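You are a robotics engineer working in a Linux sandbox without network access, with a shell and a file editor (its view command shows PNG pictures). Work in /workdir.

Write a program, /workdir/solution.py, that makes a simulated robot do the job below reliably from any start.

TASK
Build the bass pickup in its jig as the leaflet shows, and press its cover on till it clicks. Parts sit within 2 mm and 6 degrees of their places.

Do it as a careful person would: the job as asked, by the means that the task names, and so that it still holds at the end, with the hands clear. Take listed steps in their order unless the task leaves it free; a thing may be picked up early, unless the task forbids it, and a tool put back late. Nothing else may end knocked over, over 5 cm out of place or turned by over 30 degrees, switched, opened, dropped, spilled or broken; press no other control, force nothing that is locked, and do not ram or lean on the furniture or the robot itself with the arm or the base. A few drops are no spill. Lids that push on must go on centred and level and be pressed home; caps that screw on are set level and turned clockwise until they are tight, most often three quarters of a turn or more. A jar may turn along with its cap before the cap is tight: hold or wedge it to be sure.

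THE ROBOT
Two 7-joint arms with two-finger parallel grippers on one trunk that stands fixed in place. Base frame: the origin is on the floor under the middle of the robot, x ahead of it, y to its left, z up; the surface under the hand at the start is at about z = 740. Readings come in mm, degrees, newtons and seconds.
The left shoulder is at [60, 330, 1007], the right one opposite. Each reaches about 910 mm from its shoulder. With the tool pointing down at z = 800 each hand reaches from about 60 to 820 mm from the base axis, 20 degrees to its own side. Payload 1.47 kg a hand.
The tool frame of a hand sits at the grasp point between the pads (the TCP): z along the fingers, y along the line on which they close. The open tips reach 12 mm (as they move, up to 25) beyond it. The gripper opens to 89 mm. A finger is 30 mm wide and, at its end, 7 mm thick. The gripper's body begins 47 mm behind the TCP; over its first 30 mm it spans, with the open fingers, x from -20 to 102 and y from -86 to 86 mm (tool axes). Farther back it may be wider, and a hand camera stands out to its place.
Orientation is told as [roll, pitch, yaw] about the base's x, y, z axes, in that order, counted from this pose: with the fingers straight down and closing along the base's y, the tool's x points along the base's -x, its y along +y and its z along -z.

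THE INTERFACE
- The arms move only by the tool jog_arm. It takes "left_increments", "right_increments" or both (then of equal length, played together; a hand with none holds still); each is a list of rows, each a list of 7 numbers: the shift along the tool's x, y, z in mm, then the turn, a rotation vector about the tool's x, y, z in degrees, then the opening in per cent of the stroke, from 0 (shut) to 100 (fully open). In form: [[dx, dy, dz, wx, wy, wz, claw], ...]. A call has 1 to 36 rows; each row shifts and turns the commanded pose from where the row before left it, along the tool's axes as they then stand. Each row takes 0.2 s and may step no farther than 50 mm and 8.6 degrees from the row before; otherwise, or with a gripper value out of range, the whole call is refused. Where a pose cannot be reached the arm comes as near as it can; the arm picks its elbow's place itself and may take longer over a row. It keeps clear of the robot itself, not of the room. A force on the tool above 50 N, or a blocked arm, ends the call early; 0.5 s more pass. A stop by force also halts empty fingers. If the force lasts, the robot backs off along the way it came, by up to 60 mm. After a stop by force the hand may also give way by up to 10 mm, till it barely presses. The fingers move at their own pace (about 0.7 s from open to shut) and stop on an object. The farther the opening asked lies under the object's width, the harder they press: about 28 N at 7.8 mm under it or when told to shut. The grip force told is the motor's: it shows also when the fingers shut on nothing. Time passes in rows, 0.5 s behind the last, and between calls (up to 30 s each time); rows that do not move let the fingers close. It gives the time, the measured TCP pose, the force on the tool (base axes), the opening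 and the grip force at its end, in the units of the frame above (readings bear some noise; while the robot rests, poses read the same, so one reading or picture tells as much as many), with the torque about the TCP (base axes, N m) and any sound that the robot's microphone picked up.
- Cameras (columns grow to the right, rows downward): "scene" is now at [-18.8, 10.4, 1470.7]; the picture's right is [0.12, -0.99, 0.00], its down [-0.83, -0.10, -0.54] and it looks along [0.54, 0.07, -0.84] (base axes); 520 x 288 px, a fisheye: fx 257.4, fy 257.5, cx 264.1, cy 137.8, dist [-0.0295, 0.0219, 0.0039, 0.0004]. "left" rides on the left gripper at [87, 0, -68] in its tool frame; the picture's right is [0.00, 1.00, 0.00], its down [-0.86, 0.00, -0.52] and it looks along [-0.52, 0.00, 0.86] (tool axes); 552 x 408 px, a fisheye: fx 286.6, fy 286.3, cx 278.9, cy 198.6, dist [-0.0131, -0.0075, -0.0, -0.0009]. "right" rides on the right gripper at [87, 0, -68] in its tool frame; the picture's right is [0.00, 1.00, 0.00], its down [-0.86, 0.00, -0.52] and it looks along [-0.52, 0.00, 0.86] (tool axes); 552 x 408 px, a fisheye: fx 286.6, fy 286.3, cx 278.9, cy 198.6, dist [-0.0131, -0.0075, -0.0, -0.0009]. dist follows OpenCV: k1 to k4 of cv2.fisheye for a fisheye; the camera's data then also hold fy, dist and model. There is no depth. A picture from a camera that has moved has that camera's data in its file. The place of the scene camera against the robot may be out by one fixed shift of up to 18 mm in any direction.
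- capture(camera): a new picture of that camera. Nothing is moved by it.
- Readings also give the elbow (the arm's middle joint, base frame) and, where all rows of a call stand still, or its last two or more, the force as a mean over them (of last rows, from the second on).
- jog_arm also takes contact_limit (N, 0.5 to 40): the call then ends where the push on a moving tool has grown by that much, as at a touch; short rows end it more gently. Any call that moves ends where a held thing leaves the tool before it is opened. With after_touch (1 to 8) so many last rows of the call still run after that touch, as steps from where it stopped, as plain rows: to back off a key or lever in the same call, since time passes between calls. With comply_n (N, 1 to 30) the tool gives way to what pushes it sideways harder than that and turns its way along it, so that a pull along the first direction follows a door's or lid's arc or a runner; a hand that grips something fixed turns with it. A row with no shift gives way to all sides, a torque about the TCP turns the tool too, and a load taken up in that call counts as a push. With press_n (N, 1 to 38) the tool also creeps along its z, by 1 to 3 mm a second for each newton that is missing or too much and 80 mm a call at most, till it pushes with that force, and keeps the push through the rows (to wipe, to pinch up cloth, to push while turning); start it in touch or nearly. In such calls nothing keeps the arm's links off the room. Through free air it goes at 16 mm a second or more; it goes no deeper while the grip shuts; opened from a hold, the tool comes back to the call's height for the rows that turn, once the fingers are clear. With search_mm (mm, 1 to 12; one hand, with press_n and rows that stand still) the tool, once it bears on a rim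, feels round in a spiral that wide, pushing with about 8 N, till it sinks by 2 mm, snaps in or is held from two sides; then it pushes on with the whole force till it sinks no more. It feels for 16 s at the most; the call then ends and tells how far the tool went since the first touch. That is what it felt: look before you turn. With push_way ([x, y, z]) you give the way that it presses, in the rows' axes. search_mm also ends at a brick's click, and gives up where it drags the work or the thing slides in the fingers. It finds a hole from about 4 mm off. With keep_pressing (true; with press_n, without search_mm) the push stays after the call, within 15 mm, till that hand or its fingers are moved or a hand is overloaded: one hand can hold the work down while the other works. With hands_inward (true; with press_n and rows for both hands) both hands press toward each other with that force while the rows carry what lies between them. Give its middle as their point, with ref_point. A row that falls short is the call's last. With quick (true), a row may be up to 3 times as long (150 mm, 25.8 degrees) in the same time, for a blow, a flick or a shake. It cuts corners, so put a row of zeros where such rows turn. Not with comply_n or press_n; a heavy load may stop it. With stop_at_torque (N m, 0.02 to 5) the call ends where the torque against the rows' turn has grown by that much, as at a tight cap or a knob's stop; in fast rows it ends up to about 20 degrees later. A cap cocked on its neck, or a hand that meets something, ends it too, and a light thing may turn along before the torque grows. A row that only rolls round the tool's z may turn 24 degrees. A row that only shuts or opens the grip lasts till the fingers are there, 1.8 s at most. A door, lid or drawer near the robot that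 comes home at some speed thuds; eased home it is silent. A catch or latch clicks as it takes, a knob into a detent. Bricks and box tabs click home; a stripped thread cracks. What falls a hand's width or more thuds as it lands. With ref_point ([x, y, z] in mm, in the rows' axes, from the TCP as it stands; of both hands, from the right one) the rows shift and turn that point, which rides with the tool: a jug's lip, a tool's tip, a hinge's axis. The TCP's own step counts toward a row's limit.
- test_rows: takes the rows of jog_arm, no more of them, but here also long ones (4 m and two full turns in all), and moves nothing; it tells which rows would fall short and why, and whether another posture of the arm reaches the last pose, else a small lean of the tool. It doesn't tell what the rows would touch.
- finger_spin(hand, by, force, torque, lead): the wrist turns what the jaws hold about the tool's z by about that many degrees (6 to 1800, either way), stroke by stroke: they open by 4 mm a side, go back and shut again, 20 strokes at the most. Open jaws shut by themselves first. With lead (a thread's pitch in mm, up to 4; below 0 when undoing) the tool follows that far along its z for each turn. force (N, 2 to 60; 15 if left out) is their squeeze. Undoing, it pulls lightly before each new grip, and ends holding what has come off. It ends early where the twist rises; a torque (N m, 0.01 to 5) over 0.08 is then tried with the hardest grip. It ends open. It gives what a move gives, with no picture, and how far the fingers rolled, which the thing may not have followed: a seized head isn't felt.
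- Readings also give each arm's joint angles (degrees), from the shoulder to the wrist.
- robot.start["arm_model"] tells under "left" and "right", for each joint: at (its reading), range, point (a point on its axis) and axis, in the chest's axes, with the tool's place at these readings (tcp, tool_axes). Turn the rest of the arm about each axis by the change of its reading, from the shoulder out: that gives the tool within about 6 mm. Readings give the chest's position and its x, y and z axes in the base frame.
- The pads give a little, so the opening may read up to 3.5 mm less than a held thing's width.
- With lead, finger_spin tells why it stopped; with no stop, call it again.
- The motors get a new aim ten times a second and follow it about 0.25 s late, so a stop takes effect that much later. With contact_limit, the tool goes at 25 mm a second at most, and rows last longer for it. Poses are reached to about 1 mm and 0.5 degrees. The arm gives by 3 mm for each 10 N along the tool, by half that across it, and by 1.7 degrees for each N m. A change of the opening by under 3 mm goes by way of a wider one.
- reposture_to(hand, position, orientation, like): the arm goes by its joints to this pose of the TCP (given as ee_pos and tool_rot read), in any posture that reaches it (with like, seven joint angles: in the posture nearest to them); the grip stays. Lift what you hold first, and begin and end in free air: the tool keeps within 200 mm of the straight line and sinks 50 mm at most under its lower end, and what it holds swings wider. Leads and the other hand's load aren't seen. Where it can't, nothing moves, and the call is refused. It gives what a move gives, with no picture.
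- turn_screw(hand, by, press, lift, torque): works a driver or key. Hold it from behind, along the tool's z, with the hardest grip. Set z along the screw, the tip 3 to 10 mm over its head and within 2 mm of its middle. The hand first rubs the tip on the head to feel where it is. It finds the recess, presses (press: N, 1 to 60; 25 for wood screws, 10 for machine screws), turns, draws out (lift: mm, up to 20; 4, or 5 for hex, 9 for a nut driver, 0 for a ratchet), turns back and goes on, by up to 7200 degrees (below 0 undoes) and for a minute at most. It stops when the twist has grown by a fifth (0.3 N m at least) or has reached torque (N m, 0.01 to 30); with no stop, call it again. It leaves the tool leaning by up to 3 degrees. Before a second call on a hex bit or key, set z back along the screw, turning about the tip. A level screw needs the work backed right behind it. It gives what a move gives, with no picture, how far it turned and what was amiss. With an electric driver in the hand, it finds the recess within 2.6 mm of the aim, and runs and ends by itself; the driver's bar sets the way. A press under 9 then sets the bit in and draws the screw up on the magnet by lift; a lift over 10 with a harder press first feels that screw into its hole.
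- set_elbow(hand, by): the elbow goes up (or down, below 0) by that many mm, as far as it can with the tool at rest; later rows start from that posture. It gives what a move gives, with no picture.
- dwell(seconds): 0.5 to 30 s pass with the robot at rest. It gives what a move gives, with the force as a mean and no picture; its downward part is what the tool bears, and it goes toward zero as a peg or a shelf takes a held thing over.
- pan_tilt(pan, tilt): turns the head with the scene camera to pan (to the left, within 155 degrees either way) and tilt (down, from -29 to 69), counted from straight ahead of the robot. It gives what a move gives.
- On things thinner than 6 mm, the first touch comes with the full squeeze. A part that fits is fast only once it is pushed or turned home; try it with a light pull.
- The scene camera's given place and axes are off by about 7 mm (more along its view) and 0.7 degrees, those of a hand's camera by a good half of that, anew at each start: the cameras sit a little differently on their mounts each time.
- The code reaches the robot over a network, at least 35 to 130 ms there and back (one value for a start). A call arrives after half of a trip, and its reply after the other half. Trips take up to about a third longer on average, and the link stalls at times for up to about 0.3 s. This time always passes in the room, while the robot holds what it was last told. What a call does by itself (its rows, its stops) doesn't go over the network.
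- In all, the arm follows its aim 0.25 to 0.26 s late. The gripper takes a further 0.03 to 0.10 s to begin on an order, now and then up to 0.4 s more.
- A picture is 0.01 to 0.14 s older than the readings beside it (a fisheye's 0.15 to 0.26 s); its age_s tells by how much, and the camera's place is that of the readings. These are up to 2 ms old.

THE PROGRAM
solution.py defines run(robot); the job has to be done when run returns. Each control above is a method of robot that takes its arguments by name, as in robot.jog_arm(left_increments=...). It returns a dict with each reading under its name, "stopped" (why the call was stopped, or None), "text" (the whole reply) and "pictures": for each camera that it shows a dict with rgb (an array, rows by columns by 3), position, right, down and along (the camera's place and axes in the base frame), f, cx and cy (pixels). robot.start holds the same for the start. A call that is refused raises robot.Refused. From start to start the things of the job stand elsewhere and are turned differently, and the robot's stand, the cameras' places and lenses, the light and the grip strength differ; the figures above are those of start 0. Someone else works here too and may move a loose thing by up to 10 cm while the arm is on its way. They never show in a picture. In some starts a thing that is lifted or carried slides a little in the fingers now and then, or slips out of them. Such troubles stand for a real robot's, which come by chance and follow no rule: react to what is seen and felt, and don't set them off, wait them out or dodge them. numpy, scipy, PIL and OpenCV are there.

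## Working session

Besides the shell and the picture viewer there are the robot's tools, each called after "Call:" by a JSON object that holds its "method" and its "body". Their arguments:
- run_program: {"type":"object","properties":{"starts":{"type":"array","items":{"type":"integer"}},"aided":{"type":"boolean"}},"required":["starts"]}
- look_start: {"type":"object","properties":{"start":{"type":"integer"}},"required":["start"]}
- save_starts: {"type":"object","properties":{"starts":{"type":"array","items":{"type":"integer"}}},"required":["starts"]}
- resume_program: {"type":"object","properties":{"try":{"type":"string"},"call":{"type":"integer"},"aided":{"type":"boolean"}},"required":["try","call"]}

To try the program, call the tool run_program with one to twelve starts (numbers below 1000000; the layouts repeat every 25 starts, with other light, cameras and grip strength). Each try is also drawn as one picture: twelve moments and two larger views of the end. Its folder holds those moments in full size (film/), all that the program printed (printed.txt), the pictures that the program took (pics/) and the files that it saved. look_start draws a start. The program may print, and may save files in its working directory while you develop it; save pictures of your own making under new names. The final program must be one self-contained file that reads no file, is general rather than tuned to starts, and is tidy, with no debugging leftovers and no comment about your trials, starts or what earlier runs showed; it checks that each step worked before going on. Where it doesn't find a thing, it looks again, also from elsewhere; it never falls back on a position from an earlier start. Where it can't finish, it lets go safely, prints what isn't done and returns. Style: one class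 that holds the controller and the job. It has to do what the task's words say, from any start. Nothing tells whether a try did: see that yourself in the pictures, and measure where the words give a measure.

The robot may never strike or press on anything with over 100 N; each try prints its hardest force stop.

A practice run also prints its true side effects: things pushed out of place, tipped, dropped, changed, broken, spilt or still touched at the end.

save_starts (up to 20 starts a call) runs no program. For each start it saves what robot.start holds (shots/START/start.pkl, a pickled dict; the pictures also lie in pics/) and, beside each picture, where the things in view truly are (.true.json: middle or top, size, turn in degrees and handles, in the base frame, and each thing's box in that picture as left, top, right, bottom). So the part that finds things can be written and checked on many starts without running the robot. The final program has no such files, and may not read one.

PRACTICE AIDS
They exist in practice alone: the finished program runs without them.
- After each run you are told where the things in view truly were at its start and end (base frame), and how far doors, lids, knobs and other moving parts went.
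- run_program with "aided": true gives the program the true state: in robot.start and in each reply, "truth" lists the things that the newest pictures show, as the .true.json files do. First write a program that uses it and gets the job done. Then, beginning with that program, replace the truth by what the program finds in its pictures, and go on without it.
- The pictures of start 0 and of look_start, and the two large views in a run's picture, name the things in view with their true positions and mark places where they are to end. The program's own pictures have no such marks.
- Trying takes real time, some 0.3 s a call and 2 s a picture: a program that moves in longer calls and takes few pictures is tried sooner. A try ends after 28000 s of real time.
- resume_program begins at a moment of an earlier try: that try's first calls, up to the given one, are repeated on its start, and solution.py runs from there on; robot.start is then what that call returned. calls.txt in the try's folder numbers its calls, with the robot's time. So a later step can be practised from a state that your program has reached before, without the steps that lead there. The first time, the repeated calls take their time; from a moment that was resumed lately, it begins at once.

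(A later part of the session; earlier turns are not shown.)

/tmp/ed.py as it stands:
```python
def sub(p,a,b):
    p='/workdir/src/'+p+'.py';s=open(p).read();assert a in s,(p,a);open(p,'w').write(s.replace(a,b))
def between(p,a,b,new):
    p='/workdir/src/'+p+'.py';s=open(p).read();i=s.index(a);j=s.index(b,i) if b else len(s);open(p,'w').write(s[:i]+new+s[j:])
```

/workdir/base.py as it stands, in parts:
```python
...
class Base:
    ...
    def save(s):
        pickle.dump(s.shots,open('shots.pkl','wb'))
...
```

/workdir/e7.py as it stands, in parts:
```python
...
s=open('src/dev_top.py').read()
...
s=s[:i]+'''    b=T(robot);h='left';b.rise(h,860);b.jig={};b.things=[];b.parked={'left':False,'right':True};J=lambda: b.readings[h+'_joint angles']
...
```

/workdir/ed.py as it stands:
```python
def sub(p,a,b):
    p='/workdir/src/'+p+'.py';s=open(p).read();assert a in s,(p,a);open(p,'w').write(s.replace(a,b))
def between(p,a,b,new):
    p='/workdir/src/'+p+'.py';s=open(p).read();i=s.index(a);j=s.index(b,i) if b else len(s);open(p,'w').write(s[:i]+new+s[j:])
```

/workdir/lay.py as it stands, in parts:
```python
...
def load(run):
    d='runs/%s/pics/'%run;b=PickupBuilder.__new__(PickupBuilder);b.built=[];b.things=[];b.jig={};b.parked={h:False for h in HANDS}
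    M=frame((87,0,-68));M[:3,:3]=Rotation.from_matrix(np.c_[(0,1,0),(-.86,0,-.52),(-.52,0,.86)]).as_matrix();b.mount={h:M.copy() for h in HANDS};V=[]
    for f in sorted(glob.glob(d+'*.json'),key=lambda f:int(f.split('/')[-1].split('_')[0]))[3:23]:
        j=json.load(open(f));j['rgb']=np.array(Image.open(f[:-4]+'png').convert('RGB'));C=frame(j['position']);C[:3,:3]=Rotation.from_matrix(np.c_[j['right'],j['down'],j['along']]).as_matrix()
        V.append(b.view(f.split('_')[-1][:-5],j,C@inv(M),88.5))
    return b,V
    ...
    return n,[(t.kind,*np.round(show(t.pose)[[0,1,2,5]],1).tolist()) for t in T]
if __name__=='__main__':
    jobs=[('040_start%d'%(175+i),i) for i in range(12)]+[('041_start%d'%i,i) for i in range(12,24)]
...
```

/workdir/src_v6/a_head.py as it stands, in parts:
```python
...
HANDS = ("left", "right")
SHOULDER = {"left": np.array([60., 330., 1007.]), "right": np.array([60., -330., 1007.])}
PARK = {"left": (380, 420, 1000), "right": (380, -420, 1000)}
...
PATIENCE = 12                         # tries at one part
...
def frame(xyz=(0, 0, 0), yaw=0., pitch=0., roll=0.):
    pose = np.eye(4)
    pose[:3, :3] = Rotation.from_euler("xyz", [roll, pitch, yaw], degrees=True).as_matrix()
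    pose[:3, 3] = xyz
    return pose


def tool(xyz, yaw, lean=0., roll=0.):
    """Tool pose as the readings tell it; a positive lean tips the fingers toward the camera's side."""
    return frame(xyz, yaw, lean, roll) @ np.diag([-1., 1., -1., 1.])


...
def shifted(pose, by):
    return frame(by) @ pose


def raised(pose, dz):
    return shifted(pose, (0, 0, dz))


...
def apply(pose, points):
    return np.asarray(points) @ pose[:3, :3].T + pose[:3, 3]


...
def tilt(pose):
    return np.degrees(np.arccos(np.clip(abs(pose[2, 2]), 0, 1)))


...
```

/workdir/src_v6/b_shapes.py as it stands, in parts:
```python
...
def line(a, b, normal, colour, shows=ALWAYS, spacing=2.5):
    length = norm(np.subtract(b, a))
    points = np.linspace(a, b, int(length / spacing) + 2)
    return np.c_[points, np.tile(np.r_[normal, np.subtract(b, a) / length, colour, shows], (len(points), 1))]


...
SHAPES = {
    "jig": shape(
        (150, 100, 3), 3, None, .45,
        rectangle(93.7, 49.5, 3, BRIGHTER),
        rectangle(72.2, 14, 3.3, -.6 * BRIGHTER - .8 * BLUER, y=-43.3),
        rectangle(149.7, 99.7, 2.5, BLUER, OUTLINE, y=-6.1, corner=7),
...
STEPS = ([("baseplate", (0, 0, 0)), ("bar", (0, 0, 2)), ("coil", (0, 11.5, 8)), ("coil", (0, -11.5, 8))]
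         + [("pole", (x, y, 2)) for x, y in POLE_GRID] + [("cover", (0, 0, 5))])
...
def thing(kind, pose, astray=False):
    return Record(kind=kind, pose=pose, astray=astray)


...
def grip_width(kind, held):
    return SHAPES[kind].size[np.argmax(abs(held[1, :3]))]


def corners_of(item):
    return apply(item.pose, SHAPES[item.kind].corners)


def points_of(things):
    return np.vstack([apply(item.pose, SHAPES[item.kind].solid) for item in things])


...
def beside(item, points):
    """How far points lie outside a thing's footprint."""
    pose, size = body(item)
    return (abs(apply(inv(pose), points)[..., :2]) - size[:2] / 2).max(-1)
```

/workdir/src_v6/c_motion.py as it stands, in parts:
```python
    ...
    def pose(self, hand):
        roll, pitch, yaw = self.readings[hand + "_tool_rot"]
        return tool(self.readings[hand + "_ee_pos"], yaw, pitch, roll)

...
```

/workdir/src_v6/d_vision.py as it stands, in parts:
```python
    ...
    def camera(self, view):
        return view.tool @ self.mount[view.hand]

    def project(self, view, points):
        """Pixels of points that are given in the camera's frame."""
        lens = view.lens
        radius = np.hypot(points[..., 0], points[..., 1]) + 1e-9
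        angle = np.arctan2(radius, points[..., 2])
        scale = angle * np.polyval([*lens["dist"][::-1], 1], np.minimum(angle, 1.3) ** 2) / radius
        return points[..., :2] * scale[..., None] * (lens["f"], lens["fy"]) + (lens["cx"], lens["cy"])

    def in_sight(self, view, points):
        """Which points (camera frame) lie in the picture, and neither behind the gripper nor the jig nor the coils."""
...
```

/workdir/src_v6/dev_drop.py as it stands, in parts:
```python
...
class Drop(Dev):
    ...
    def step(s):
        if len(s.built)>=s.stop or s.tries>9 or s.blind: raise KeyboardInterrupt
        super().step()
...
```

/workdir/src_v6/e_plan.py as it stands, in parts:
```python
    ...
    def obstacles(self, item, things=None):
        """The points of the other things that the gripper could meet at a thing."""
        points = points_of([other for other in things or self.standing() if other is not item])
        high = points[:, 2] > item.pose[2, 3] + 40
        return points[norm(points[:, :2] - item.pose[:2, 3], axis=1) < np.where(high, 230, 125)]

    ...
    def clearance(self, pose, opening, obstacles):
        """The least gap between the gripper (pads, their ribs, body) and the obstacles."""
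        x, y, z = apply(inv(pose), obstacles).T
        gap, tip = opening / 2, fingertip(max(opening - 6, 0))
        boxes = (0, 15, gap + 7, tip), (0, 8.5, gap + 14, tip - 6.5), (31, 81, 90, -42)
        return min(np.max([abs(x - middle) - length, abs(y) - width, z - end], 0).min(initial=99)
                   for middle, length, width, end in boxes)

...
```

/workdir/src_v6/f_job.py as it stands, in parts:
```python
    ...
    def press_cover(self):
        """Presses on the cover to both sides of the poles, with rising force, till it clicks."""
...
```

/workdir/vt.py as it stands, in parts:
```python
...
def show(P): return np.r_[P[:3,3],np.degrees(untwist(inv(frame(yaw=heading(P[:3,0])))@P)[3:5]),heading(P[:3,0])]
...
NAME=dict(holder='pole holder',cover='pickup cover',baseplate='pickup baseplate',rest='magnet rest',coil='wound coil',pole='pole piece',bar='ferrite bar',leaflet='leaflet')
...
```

```bash
cd /workdir; cat > gs.py <<'E'
from vt import *
import json,collections
R=json.load(open('layouts.json'));K={v:k for k,v in NAME.items()}
# merge with the truth
for n,T in R.items():
    for f in glob.glob('shots/%s/pics/*true.json'%n):
        for t in json.load(open(f))['things']:
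            k=K.get(t['name'])
            if k and k!='leaflet' and not any(u[0]==k and np.hypot(u[1]-t['centre'][0],u[2]-t['centre'][1])<10 for u in T): T.append([k,*t['centre'][:2],t['foot_top_z'][0],t['yaw']])
print({n:len(T) for n,T in R.items() if len(T)!=17});json.dump(R,open('layouts.json','w'))
rel=collections.defaultdict(list);gaps=collections.defaultdict(list)
for n,T in R.items():
    I=[thing(k,frame((x,y,z),w)) for k,x,y,z,w in T]
    for i in I:
        rel[i.kind].append(i.pose[:2,3]-I[0].pose[:2,3])
        for j in I:
            if i is not j and i.kind in('baseplate','coil','pole','cover','rest') and j.kind!='bar':
                p=points_of([j]);p=p[p[:,2]<775];gaps[tuple(sorted((i.kind,j.kind)))].append(round(beside(i,p).min()))
for k,v in rel.items(): print(k,np.percentile(v,[0,10,50,90,100],axis=0).T.round().astype(int).tolist())
for k,v in gaps.items(): print(k,sorted(v)[:10])
print('reach',{k:sorted(round(min(norm(np.array(u[1:3])-s[:2]) for s in SHOULDER.values())) for T in R.values() for u in T if u[0]==k)[-4:] for k in rel})
E
python3 gs.py
```

```text
{}
jig [[0, 0, 0, 0, 0], [0, 0, 0, 0, 0]]
holder [[8, 9, 10, 12, 12], [-192, -191, -190, -188, -188]]
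cover [[-159, -156, -124, -82, 144], [-354, -331, -204, -122, -107]]
baseplate [[-177, -166, -124, -24, 88], [66, 129, 190, 260, 268]]
rest [[-185, -176, -144, -108, -104], [-97, -33, -9, 52, 68]]
coil [[-191, -133, -27, 76, 113], [-60, -21, 170, 263, 295]]
pole [[-223, -165, -63, 92, 173], [-372, -302, -108, 104, 201]]
bar [[-185, -176, -144, -108, -104], [-97, -33, -9, 52, 68]]
leaflet [[114, 136, 155, 172, 176], [-96, -60, -15, 71, 106]]
('cover', 'jig') [21, 24, 37, 41, 50, 55, 70, 70, 71, 76]
('cover', 'holder') [17, 18, 25, 25, 27, 32, 34, 42, 45, 45]
('baseplate', 'cover') [131, 153, 159, 160, 185, 189, 198, 202, 204, 207]
('cover', 'rest') [20, 20, 23, 26, 34, 34, 34, 36, 44, 47]
('coil', 'cover') [40, 54, 59, 64, 106, 119, 135, 145, 146, 149]
('cover', 'pole') [15, 17, 20, 22, 22, 23, 24, 24, 25, 25]
('cover', 'leaflet') [116, 152, 157, 157, 167, 172, 173, 174, 174, 180]
('baseplate', 'jig') [20, 24, 29, 43, 45, 53, 59, 66, 66, 73]
('baseplate', 'holder') [123, 139, 149, 179, 192, 210, 213, 213, 214, 220]
('baseplate', 'rest') [19, 21, 23, 29, 35, 43, 44, 46, 47, 47]
('baseplate', 'coil') [17, 23, 24, 26, 27, 28, 29, 30, 30, 31]
('baseplate', 'pole') [23, 24, 24, 25, 26, 27, 28, 29, 29, 31]
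('baseplate', 'leaflet') [16, 25, 118, 120, 139, 148, 164, 169, 172, 179]
('jig', 'rest') [17, 21, 22, 22, 26, 26, 32, 35, 35, 52]
('holder', 'rest') [51, 52, 55, 80, 87, 87, 89, 90, 91, 97]
('coil', 'rest') [12, 19, 30, 33, 35, 36, 36, 37, 37, 39]
('pole', 'rest') [16, 17, 18, 19, 19, 19, 19, 21, 21, 21]
('leaflet', 'rest') [155, 176, 177, 184, 185, 194, 200, 212, 214, 215]
('coil', 'jig') [-2, 0, 7, 19, 22, 22, 22, 22, 25, 27]
('coil', 'holder') [32, 41, 46, 47, 54, 147, 153, 170, 171, 181]
('coil', 'coil') [29, 30, 39, 39, 41, 42, 46, 48, 48, 49]
('coil', 'pole') [22, 23, 23, 25, 26, 28, 28, 28, 30, 30]
('coil', 'leaflet') [19, 21, 22, 24, 38, 45, 46, 47, 48, 51]
('jig', 'pole') [-1, 0, 1, 2, 4, 6, 7, 11, 14, 15]
('holder', 'pole') [14, 16, 16, 18, 18, 20, 23, 24, 24, 24]
('pole', 'pole') [19, 19, 21, 21, 23, 23, 24, 24, 24, 24]
('leaflet', 'pole') [18, 18, 19, 24, 29, 29, 30, 32, 33, 36]
reach {'jig': [692, 692, 693, 700], 'holder': [657, 673, 674, 722], 'cover': [549, 558, 609, 711], 'baseplate': [563, 586, 714, 716], 'rest': [569, 571, 572, 592], 'coil': [708, 710, 719, 761], 'pole': [774, 776, 786, 805], 'bar': [570, 571, 572, 593], 'leaflet': [818, 823, 843, 844]}
```

```bash
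cd /workdir; cat > t11.py <<'E'
from lay import *
ims=[]
for run,J in (('041_start22',(675,-40)),('041_start16',(625,-90))):
    b,V=load(run);sv=[v for i,v in enumerate(V) if i and abs(b.camera(v)[2,3]-999)<7][:8]
    X,Y=np.meshgrid(J[0]+np.arange(300,-400,-1.),J[1]+np.arange(500,-600,-1.),indexing='ij');P=np.stack([X,Y,0*X+740],-1);best=np.full(X.shape,9e9);im=np.zeros(X.shape+(3,),'u1')
    for v in sv:
        p=apply(inv(b.camera(v)),P);ok=b.in_sight(v,p);d=np.where(ok,norm(p,axis=-1),9e9);m=d<best;best=np.minimum(best,d)
        im[m]=(255*cv2.remap(v.light,b.project(v,p).astype('f4'),None,cv2.INTER_LINEAR)**.45).astype('u1')[m]
    for i in range(0,700,100): cv2.line(im,(0,i),(1100,i),(255,255,0),1);cv2.putText(im,str(300-i),(2,i+14),0,.5,(255,0,0),1)
    for i in range(0,1100,100): cv2.line(im,(i,0),(i,700),(255,255,0),1);cv2.putText(im,str(500-i),(i+2,690),0,.5,(255,0,0),1)
    ims.append(im)
Image.fromarray(np.vstack(ims)).save('v/a.png')
E
OMP_NUM_THREADS=1 python3 t11.py
```

```text
(no output)
```

View /workdir/v/a.png

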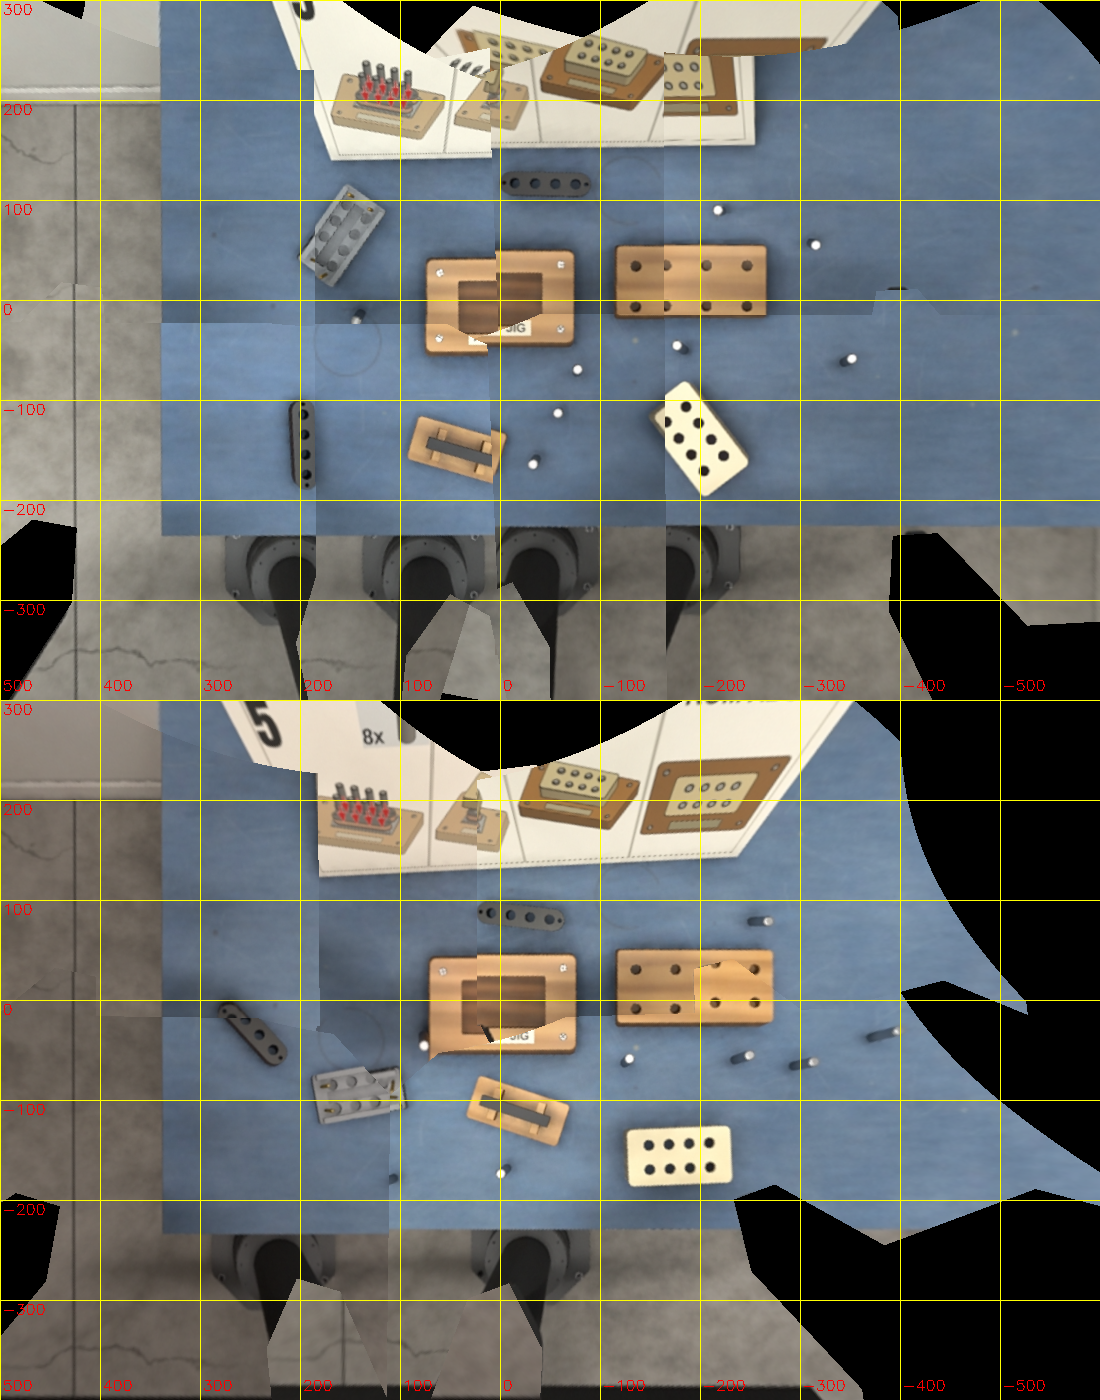

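```bash
cd /workdir; cat > sim.py <<'E'
"""planner-only simulation: python3 sim.py real | a b [jigx jigy]"""
from vt import *
import json,collections,traceback
from multiprocessing import Pool
def gap(i,j):
    p=points_of([j]);q=points_of([i])
    return min(beside(i,p[p[:,2]<775]).min(),beside(j,q[q[:,2]<775]).min() if j.kind!='leaflet' else 99)
def layout(seed,at=None):
    r=np.random.default_rng(seed);U=r.uniform
    J=np.array([r.choice([575,625,675,725],p=[.15,.33,.4,.12]),r.choice([-90,-40,10,60,110])],float)
    if at: J=np.array(at,float)
    T=[thing('jig',frame((*J,759),-90)),thing('holder',frame((*(J+(10,-190)),740),-90))]
    def put(k,xr,yr,wr=(0,180)):
        while 1:
            i=thing(k,frame((*(J+(U(*xr),U(*yr))),740),U(*wr)));c=corners_of(i)[:,:2]-J
            if k!='leaflet':
                L=[t for t in T if t.kind=='leaflet'][0];q=apply(inv(L.pose),corners_of(i))
                if ((abs(q[:,0])<225)&(q[:,1]>-15)).any() or c[:,0].min()<-228 or c[:,1].max()>334: continue
                if min(norm(i.pose[:2,3]-s[:2]) for s in SHOULDER.values())>(810 if k=='pole' else 765): continue
            if all(gap(i,t)>(0 if t.kind=='jig' and k in('coil','pole') else 15) for t in T): T.append(i);return i
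    put('leaflet',(112,178),(-105,110),(-100,-72));R=put('rest',(-185,-104),(-97,68),(65,120));T.append(thing('bar',raised(R.pose,14)))
    put('baseplate',(-180,90),(60,270));put('cover',(-160,145),(-355,-105))
    for _ in range(2): put('coil',(-190,115),(-60,295))
    for _ in range(8): put('pole',(-225,175),(-375,200))
    return T
def real(n): return [thing(k,frame((x,y,z if k=='bar' else 759 if k=='jig' else 740),w)) for k,x,y,z,w in json.load(open('layouts.json'))[str(n)]]
class Halt(BaseException): pass
class Sim(PickupBuilder):
    def __init__(s,T,seed=0):
        s.things=T;s.jig={h:T[0].pose for h in HANDS};s.parked={h:False for h in HANDS};s.todo=list(STEPS);s.built=[];s.load=None;s.tries=0
        s.chance=np.random.default_rng(0);s.rng=np.random.default_rng(seed);s.ev=[];s.heard='click';s.aim={h:tool(PARK[h],180) for h in HANDS};s.lost=np.eye(4)
        M=frame((87,0,-68));s.mount={h:M for h in HANDS};s.surveyed=[];s.hard=[]
    def use(s,h): s.parked={k:k!=h for k in HANDS}
    def say(s,*a): s.ev.append(' '.join(map(str,a)))
    def rel(s,P): return (np.round(show(P)[[0,1,5]]-np.r_[s.jig['left'][:2,3],0]).astype(int)).tolist()
    def survey(s): pass
    def find_jig(s): pass
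    def park(s,h): s.parked[h]=True
    def free_hands(s):
        if s.load: s.things.append(thing(s.load.kind,s.load.origin));s.load=None
    def bare(s,item,*a):
        c=apply(item.pose,SHAPES[item.kind].corners[::2]*1.2+np.sign(SHAPES[item.kind].corners[::2])*10)
        d=c[:,:2]-s.jig['left'][:2,3]
        return d[:,0].min()>-228 and d[:,1].max()<336 and all(beside(t,c).min()>2 for t in s.things if t.kind not in('leaflet',) and t not in a)
    def travel(s,h,goal,opening=None): s.use(h);s.aim[h]=goal
    def go(s,h,*p,**k): s.aim[h]=p[-1] if p else s.aim[h]
    def move(s,h,*p,**k): s.aim[h]=p[-1] if p else s.aim[h]
    def feel(s,h,goal,*a,**k): s.aim[h]=goal;return False
    def rise(s,*a): pass
    def set_fingers(s,*a): pass
    def pose(s,h): return s.aim[h]
    def see_load(s): pass
    def let_go(s): s.load=None
    def come_over(s,h,item,pose,opening): s.use(h);s.aim[h]=pose;return pose
    def inspect(s,h,kind,seat): return thing(kind,seat)
    def take(s,p):
        s.use(p.hand);s.things=[t for t in s.things if t is not p.item];s.load=Record(kind=p.item.kind,hand=p.hand,pose=p.held,origin=p.item.pose)
        s.hard.append((p.item.kind,p.cost,s.clearance(p.pose,grip_width(p.item.kind,p.held)+p.margin,s.obstacles(p.item))))
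        if tilt(p.pose)>3 and p.item.kind!='pole': s.say('lean',p.item.kind,round(tilt(p.pose)))
    def put_down(s,seat):
        k=s.load.kind;o=s.load.origin;super().put_down(seat);s.say('put',k,s.rel(o),'->',s.rel(s.things[-1].pose))
    def slide(s,item,goals,*a):
        h=super().slide(item,goals,*a)
        if any(t is item for t in s.things):
            s.say('drag',item.kind,s.rel(item.pose),'->',s.rel(goals[-1]));e=s.rng.normal(0,1,3)
            back=(item.pose-goals[-1])[:3,3];back=back/max(norm(back),1)*s.rng.uniform(0,4)
            for f in (1,.5,0):
                new=thing(item.kind,shifted(goals[-1]@frame((e[0]*f,e[1]*f,0),3*e[2]*f),back*f))
                if min(gap(new,t) for t in s.things if t is not item)>-.5: break
            item.pose=new.pose
        return h
    def build(s):
        while s.tries<PATIENCE:
            s.tries+=1
            try:
                if not s.todo: s.press_cover();return True
                s.step();s.fails=0
            except Exception as e:
                s.say('!',repr(e) if not isinstance(e,Setback) else e,[s.rel(t.pose) for t in s.things if s.todo and t.kind==s.todo[0][0]][:2]);s.free_hands()
                if not isinstance(e,Setback) and VERBOSE: traceback.print_exc()
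                s.fails=getattr(s,'fails',0)+1
                if s.fails>1: return False
            if len(s.ev)>2 and s.ev[-1]==s.ev[-2]==s.ev[-3]: return False
        return False
VERBOSE=False
def world(n,at=None): return real(int(n[1:])) if isinstance(n,str) else layout(n,at)
def one(a):
    n,at=a;b=Sim(world(n,at));t=time.time();ok=b.build()
    return n,ok,b.jig['left'][:2,3].round().astype(int).tolist(),len(b.built),b.ev,time.time()-t,b.hard
if __name__=='__main__':
    a=sys.argv[1:];at=[int(x) for x in a[2:4]]
    ns=['r%d'%i for i in range(24)] if a[0]=='real' else [int(x) for x in a[0].split(',')] if len(a)==1 else range(int(a[0]),int(a[1]))
    with Pool(2) as p: R=p.map(one,[(n,at) for n in ns],chunksize=1)
    pickle.dump(R,open('sim.pkl','wb'))
    for n,ok,J,k,ev,t,_ in R:
        if not ok or len(a)==1 and ev: print(n,'ok' if ok else 'FAIL',J,k,'%ds'%t,' | '.join(ev[-3:] if not ok and len(a)>1 else ev)[:330])
    print('ok',sum(r[1] for r in R),'of',len(R),'time %.0f max %.0f'%(np.mean([r[5] for r in R]),max(r[5] for r in R)),collections.Counter(' '.join(e.split()[:2]) for r in R if r[1] for e in r[4]))
E
time OMP_NUM_THREADS=1 python3 sim.py real
```

```text
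r0 FAIL [674, 60] 13 15s drag coil [-71, -24, 85] -> [-98, -2, 85] | ! the cover does not click [] | ! the cover does not click []
r1 FAIL [674, -39] 13 4s ! the cover does not click [] | ! the cover does not click []
r2 FAIL [576, 61] 13 6s ! the cover does not click [] | ! the cover does not click []
r3 FAIL [626, 11] 13 5s ! the cover does not click [] | ! the cover does not click []
r4 FAIL [674, 10] 13 9s drag coil [65, 177, 34] -> [54, 241, 34] | ! the cover does not click [] | ! the cover does not click []
r5 FAIL [624, 61] 13 11s drag coil [-78, -54, 101] -> [-98, -54, 101] | ! the cover does not click [] | ! the cover does not click []
r6 FAIL [624, 9] 13 18s ! the cover does not click [] | ! the cover does not click []
r7 FAIL [576, 111] 13 33s drag pole [48, -15, 0] -> [68, -15, 0] | ! the cover does not click [] | ! the cover does not click []
r8 FAIL [674, 10] 13 5s ! the cover does not click [] | ! the cover does not click []
r9 FAIL [674, 110] 13 19s drag baseplate [88, 81, 95] -> [77, 145, 95] | ! the cover does not click [] | ! the cover does not click []
r10 FAIL [676, 61] 13 4s ! the cover does not click [] | ! the cover does not click []
r11 FAIL [626, -39] 13 5s ! the cover does not click [] | ! the cover does not click []
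r12 FAIL [625, -91] 13 6s ! the cover does not click [] | ! the cover does not click []
r13 FAIL [675, -38] 13 10s put coil [-84, 225, 102] -> [-125, 90, 45] | drag coil [60, 155, 75] -> [50, 138, 75] | ! the cover does not click [] | ! the cover does not click []
r14 FAIL [674, -41] 13 5s put coil [-103, 263, 59] -> [-100, 30, 90] | ! the cover does not click [] | ! the cover does not click []
r15 FAIL [676, 110] 13 4s ! the cover does not click [] | ! the cover does not click []
r16 FAIL [624, -91] 13 19s drag coil [80, -20, 84] -> [67, -98, 84] | ! the cover does not click [] | ! the cover does not click []
r17 FAIL [624, 61] 13 13s drag coil [-70, -60, 82] -> [-105, -60, 82] | ! the cover does not click [] | ! the cover does not click []
r18 FAIL [676, 59] 13 6s ! the cover does not click [] | ! the cover does not click []
r19 FAIL [626, -40] 13 5s ! the cover does not click [] | ! the cover does not click []
r20 FAIL [725, 111] 13 6s ! the cover does not click [] | ! the cover does not click []
r21 FAIL [674, 12] 13 16s drag coil [80, 132, 25] -> [33, 149, 25] | ! the cover does not click [] | ! the cover does not click []
r22 FAIL [676, -40] 0 8s drag baseplate [66, 160, 144] -> [28, 192, 144] | put baseplate [28, 192, 146] -> [28, 192, 146] | put baseplate [28, 192, 146] -> [28, 192, 146] | put baseplate [28, 192, 146] -> [28, 192, 146]
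r23 FAIL [575, 9] 13 5s ! the cover does not click [] | ! the cover does not click []
ok 0 of 24 time 10 max 33 Counter()
real	2m6.210s
user	4m1.287s
sys	0m3.868s
```

```bash
cd /workdir; sed -i 's/    def survey(s): pass/    def survey(s): pass\n    def clicked(s): return True/' sim.py; time OMP_NUM_THREADS=1 timeout 570 python3 sim.py 0 70
```

```text
real	9m30.020s
user	0m0.833s
sys	0m0.149s
```

```bash
cd /workdir; pkill -f sim.py; OMP_NUM_THREADS=1 python3 - <<'E' 2>&1 | head -60
from sim import *
import cProfile,pstats
t=time.time()
import signal
for i in range(70):
    t=time.time();signal.alarm(20);layout(i);signal.alarm(0)
    if time.time()-t>1: print(i,time.time()-t,flush=True)
E
echo; OMP_NUM_THREADS=1 python3 - <<'E' 2>&1 | head -40
from sim import *
import cProfile,pstats
cProfile.run("one(('r7',None))",'/tmp/p');pstats.Stats('/tmp/p').sort_stats('cumtime').print_stats(22)
E
```

```text
Tue Dec 22 06:39:51 2026    /tmp/p

         5851559 function calls (5851544 primitive calls) in 39.484 seconds

   Ordered by: cumulative time
   List reduced from 202 to 22 due to restriction <22>

   ncalls  tottime  percall  cumtime  percall filename:lineno(function)
        1    0.000    0.000   39.484   39.484 {built-in method builtins.exec}
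        1    0.000    0.000   39.484   39.484 <string>:1(<module>)
        1    0.000    0.000   39.484   39.484 /workdir/sim.py:88(one)
        1    0.000    0.000   39.478   39.478 /workdir/sim.py:73(build)
       14    0.001    0.000   39.472    2.819 /workdir/built:1257(step)
       26    0.072    0.003   31.082    1.195 /workdir/built:963(plan)
     1494    0.614    0.000   30.920    0.021 /workdir/built:920(stance)
     1116    0.410    0.000   26.467    0.024 /workdir/built:947(stance_at)
        1    0.002    0.002   19.276   19.276 /workdir/built:1126(drag)
       14    0.000    0.000   14.780    1.056 /workdir/built:1248(choose)
       31    0.000    0.000   14.779    0.477 /workdir/built:1251(<genexpr>)
    20486    0.672    0.000   14.225    0.001 /workdir/built:912(clearance)
    37537    0.335    0.000   13.542    0.000 /workdir/built:444(in_reach)
    28697    0.105    0.000   10.468    0.000 {built-in method builtins.all}
    81879    0.271    0.000   10.373    0.000 /workdir/built:445(<genexpr>)
   108946    7.141    0.000    9.831    0.000 /workdir/built:35(frame)
74093/74088    0.184    0.000    7.712    0.000 {built-in method builtins.min}
        2    0.001    0.000    7.702    3.851 /workdir/sim.py:63(slide)
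        2    0.077    0.038    7.695    3.848 /workdir/built:1099(slide)
    81944    2.979    0.000    7.524    0.000 /workdir/built:917(<genexpr>)
    62115    0.633    0.000    6.951    0.000 /workdir/built:59(shifted)
    57413    0.075    0.000    6.647    0.000 /workdir/built:63(raised)
```

```bash
cd /workdir; python3 - <<'E'
from ed import *
sub('a_head','''    pose[:3, :3] = Rotation.from_euler("xyz", [roll, pitch, yaw], degrees=True).as_matrix()
''','''    if yaw or pitch or roll:
        pose[:3, :3] = Rotation.from_euler("xyz", [roll, pitch, yaw], degrees=True).as_matrix()
''')
s=open('sim.py').read()
s=s.replace("        while 1:\n            i=thing(k","        for _ in range(300):\n            i=thing(k").replace("T.append(i);return i\n","T.append(i);return i\n        raise StopIteration\n")
s=s.replace("def layout(seed,at=None):\n    r=np.random.default_rng(seed);U=r.uniform\n","def layout(seed,at=None):\n    r=np.random.default_rng(seed)\n    while 1:\n        with suppress(StopIteration): return layout1(r,at)\ndef layout1(r,at):\n    U=r.uniform\n")
s=s.replace("R=p.map(one,[(n,at) for n in ns],chunksize=1)","R=[r for r in p.imap_unordered(one,[(n,at) for n in ns]) if report(r,len(a)==1)]")
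s=s.replace("""    for n,ok,J,k,ev,t,_ in R:
        if not ok or len(a)==1 and ev: print(n,'ok' if ok else 'FAIL',J,k,'%ds'%t,' | '.join(ev[-3:] if not ok and len(a)>1 else ev)[:330])
""","")
s=s.replace("if __name__","""def report(r,all):
    n,ok,J,k,ev,t,_=r
    if not ok or all and ev: print(n,'ok' if ok else 'FAIL',J,k,'%ds'%t,' | '.join(ev if all else [e for i,e in enumerate(ev) if e not in ev[:i]][-2:])[:330],flush=True)
    return True
if __name__""")
open('sim.py','w').write(s)
E
time OMP_NUM_THREADS=1 timeout 570 python3 sim.py 0 80
```

```text
0 FAIL [675, 10] 11 42s ! the pole is out of the fingers' reach [[174, 189, 123]]
4 FAIL [725, 110] 2 26s put coil [-59, 117, 172] -> [-59, 117, 172]
10 FAIL [725, -40] 0 8s put baseplate [-65, 261, 149] -> [-65, 261, 149]
12 FAIL [625, 110] 11 45s ! the pole is out of the fingers' reach [[154, 167, 86]]
15 FAIL [675, 60] 11 46s drag coil [105, 211, 141] -> [58, 228, 141] | ! the pole is out of the fingers' reach [[124, 150, 64]]
18 FAIL [625, -40] 11 52s drag coil [15, 162, 115] -> [-12, 139, 115] | ! the pole is out of the fingers' reach [[152, 166, 168]]
23 FAIL [675, 10] 11 43s ! the pole is out of the fingers' reach [[116, 165, 2]]
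27 FAIL [675, -40] 3 9s put baseplate [-101, 258, 73] -> [-125, 30, 90] | ! the coil is out of the fingers' reach [[86, 219, 17]]
25 FAIL [625, 110] 11 50s drag baseplate [68, 134, 141] -> [49, 141, 141] | ! the pole is out of the fingers' reach [[134, -272, 49]]
31 FAIL [725, 10] 0 13s drag baseplate [62, 169, 114] -> [15, 152, 114] | put baseplate [15, 152, 116] -> [15, 152, 116]
37 FAIL [675, 60] 11 39s ! the pole is out of the fingers' reach [[157, -223, 48]]
41 FAIL [725, 110] 2 17s put coil [0, 136, 17] -> [0, 136, 17]
46 FAIL [725, -40] 0 4s put baseplate [-42, 217, 158] -> [-42, 217, 158]
45 FAIL [675, 60] 12 6s ! the cover is out of the fingers' reach [[96, -174, 95]]
51 FAIL [725, 110] 2 46s put coil [-180, 207, 67] -> [-180, 207, 67]
54 FAIL [625, -40] 11 44s ! the pole is out of the fingers' reach [[152, -230, 133]]
60 FAIL [625, -40] 3 5s ! the coil is out of the fingers' reach [[70, 47, 96]]
64 FAIL [725, 110] 2 23s put coil [-117, 263, 8] -> [-117, 263, 8]
66 FAIL [725, -40] 0 4s put baseplate [-56, 251, 143] -> [-56, 251, 143]
65 FAIL [575, 10] 11 58s drag coil [-18, 187, 29] -> [-21, 207, 29] | ! the pole is out of the fingers' reach [[98, 187, 40]]
74 FAIL [725, -40] 0 19s drag baseplate [82, 223, 93] -> [21, 246, 93] | put baseplate [21, 246, 95] -> [21, 246, 95]
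78 FAIL [625, -90] 2 4s ! the coil is out of the fingers' reach [[85, 84, 58], [81, 267, 85]]
real	9m30.020s
user	0m1.085s
sys	0m0.183s
```

```bash
cd /workdir; pkill -f sim.py; python3 - <<'E'
import pickle,numpy as np
np.set_printoptions(precision=1,suppress=True,linewidth=200)
s=pickle.load(open('shots/0/start.pkl','rb'));a=s['arm_model']['left']
for k,v in a.items(): print(k,np.array(v).tolist() if k!='axis' else np.round(v,2).tolist())
E
grep -l "test_rows" *.py src/* | head; grep -h "out of reach" runs/03[5-9]*/log.txt | cut -c1-260 | head -8
```

```text
at [59.12, -36.77, -32.69, 122.82, -18.86, 89.38, -147.85]
range [[-175.0, 175.0], [-116.0, 118.0], [-175.0, 175.0], [-3.0, 181.0], [-175.0, 175.0], [-95.0, 178.0], [-175.0, 175.0]]
point [[60.0, 330.0, 0.0], [60.0, 330.0, 0.0], [-30.0, 480.5, 234.7], [12.5, 464.7, 261.2], [316.5, 303.4, 330.8], [316.5, 303.4, 330.8], [380.9, 262.9, 233.8]]
axis [[0.0, 0.0, -1.0], [0.86, 0.51, 0.0], [0.31, -0.51, -0.8], [0.5, 0.8, -0.32], [-0.85, 0.53, 0.01], [0.53, 0.85, -0.0], [0.0, 0.0, 1.0]]
slides [False, False, False, False, False, False, False]
tcp [380.9, 262.9, 84.0]
tool_axes [[-1.0, -0.0004, 0.0001], [-0.0004, 1.0, -0.0001], [-0.0001, -0.0001, -1.0]]
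 931.7   !! jog_arm None None [[right hand out of reach, approached as far as the arm can, row 17 (row 17: joint 1 at its end (1 is at the shoulder); short by 2.0 mm and 5.0 degrees)]] [right, [549.20, 15.50, 832.70], 9.50]
 931.7 SETBACK in put_down right hand out of reach, approached as far as the arm can
 935.1   !! jog_arm None None [[right hand out of reach, approached as far as the arm can, row 1 (row 1: joint 1 at its end (1 is at the shoulder); short by 13.0 mm and 0.0 degrees)]] [right, [549.50, 14.30, 844.50], 9.50]
 936.1   !! jog_arm None None [[right hand out of reach, approached as far as the arm can, row 2 (row 2: joint 1 at its end (1 is at the shoulder); short by 15.0 mm and 0.0 degrees)]] [right, [550.10, 12.80, 859.60], 9.50]
1192.7   !! jog_arm None None [[left hand out of reach, approached as far as the arm can, row 16 (row 16: joint 1 at its end (1 is at the shoulder); short by 5.0 mm and 6.0 degrees)]] [left, [571.70, -11.80, 834.20], 9.30]
1192.7 SETBACK in put_down left hand out of reach, approached as far as the arm can
1196.0   !! jog_arm None None [[left hand out of reach, approached as far as the arm can, row 1 (row 1: joint 1 at its end (1 is at the shoulder); short by 14.0 mm and 0.0 degrees)]] [left, [572.20, -10.70, 844.00], 9.30]
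1196.8   !! jog_arm None None [[left hand out of reach, approached as far as the arm can, row 1 (row 1: joint 1 at its end (1 is at the shoulder); short by 4.0 mm and 0.0 degrees)]] [left, [573.10, -9.40, 856.00], 9.30]
```

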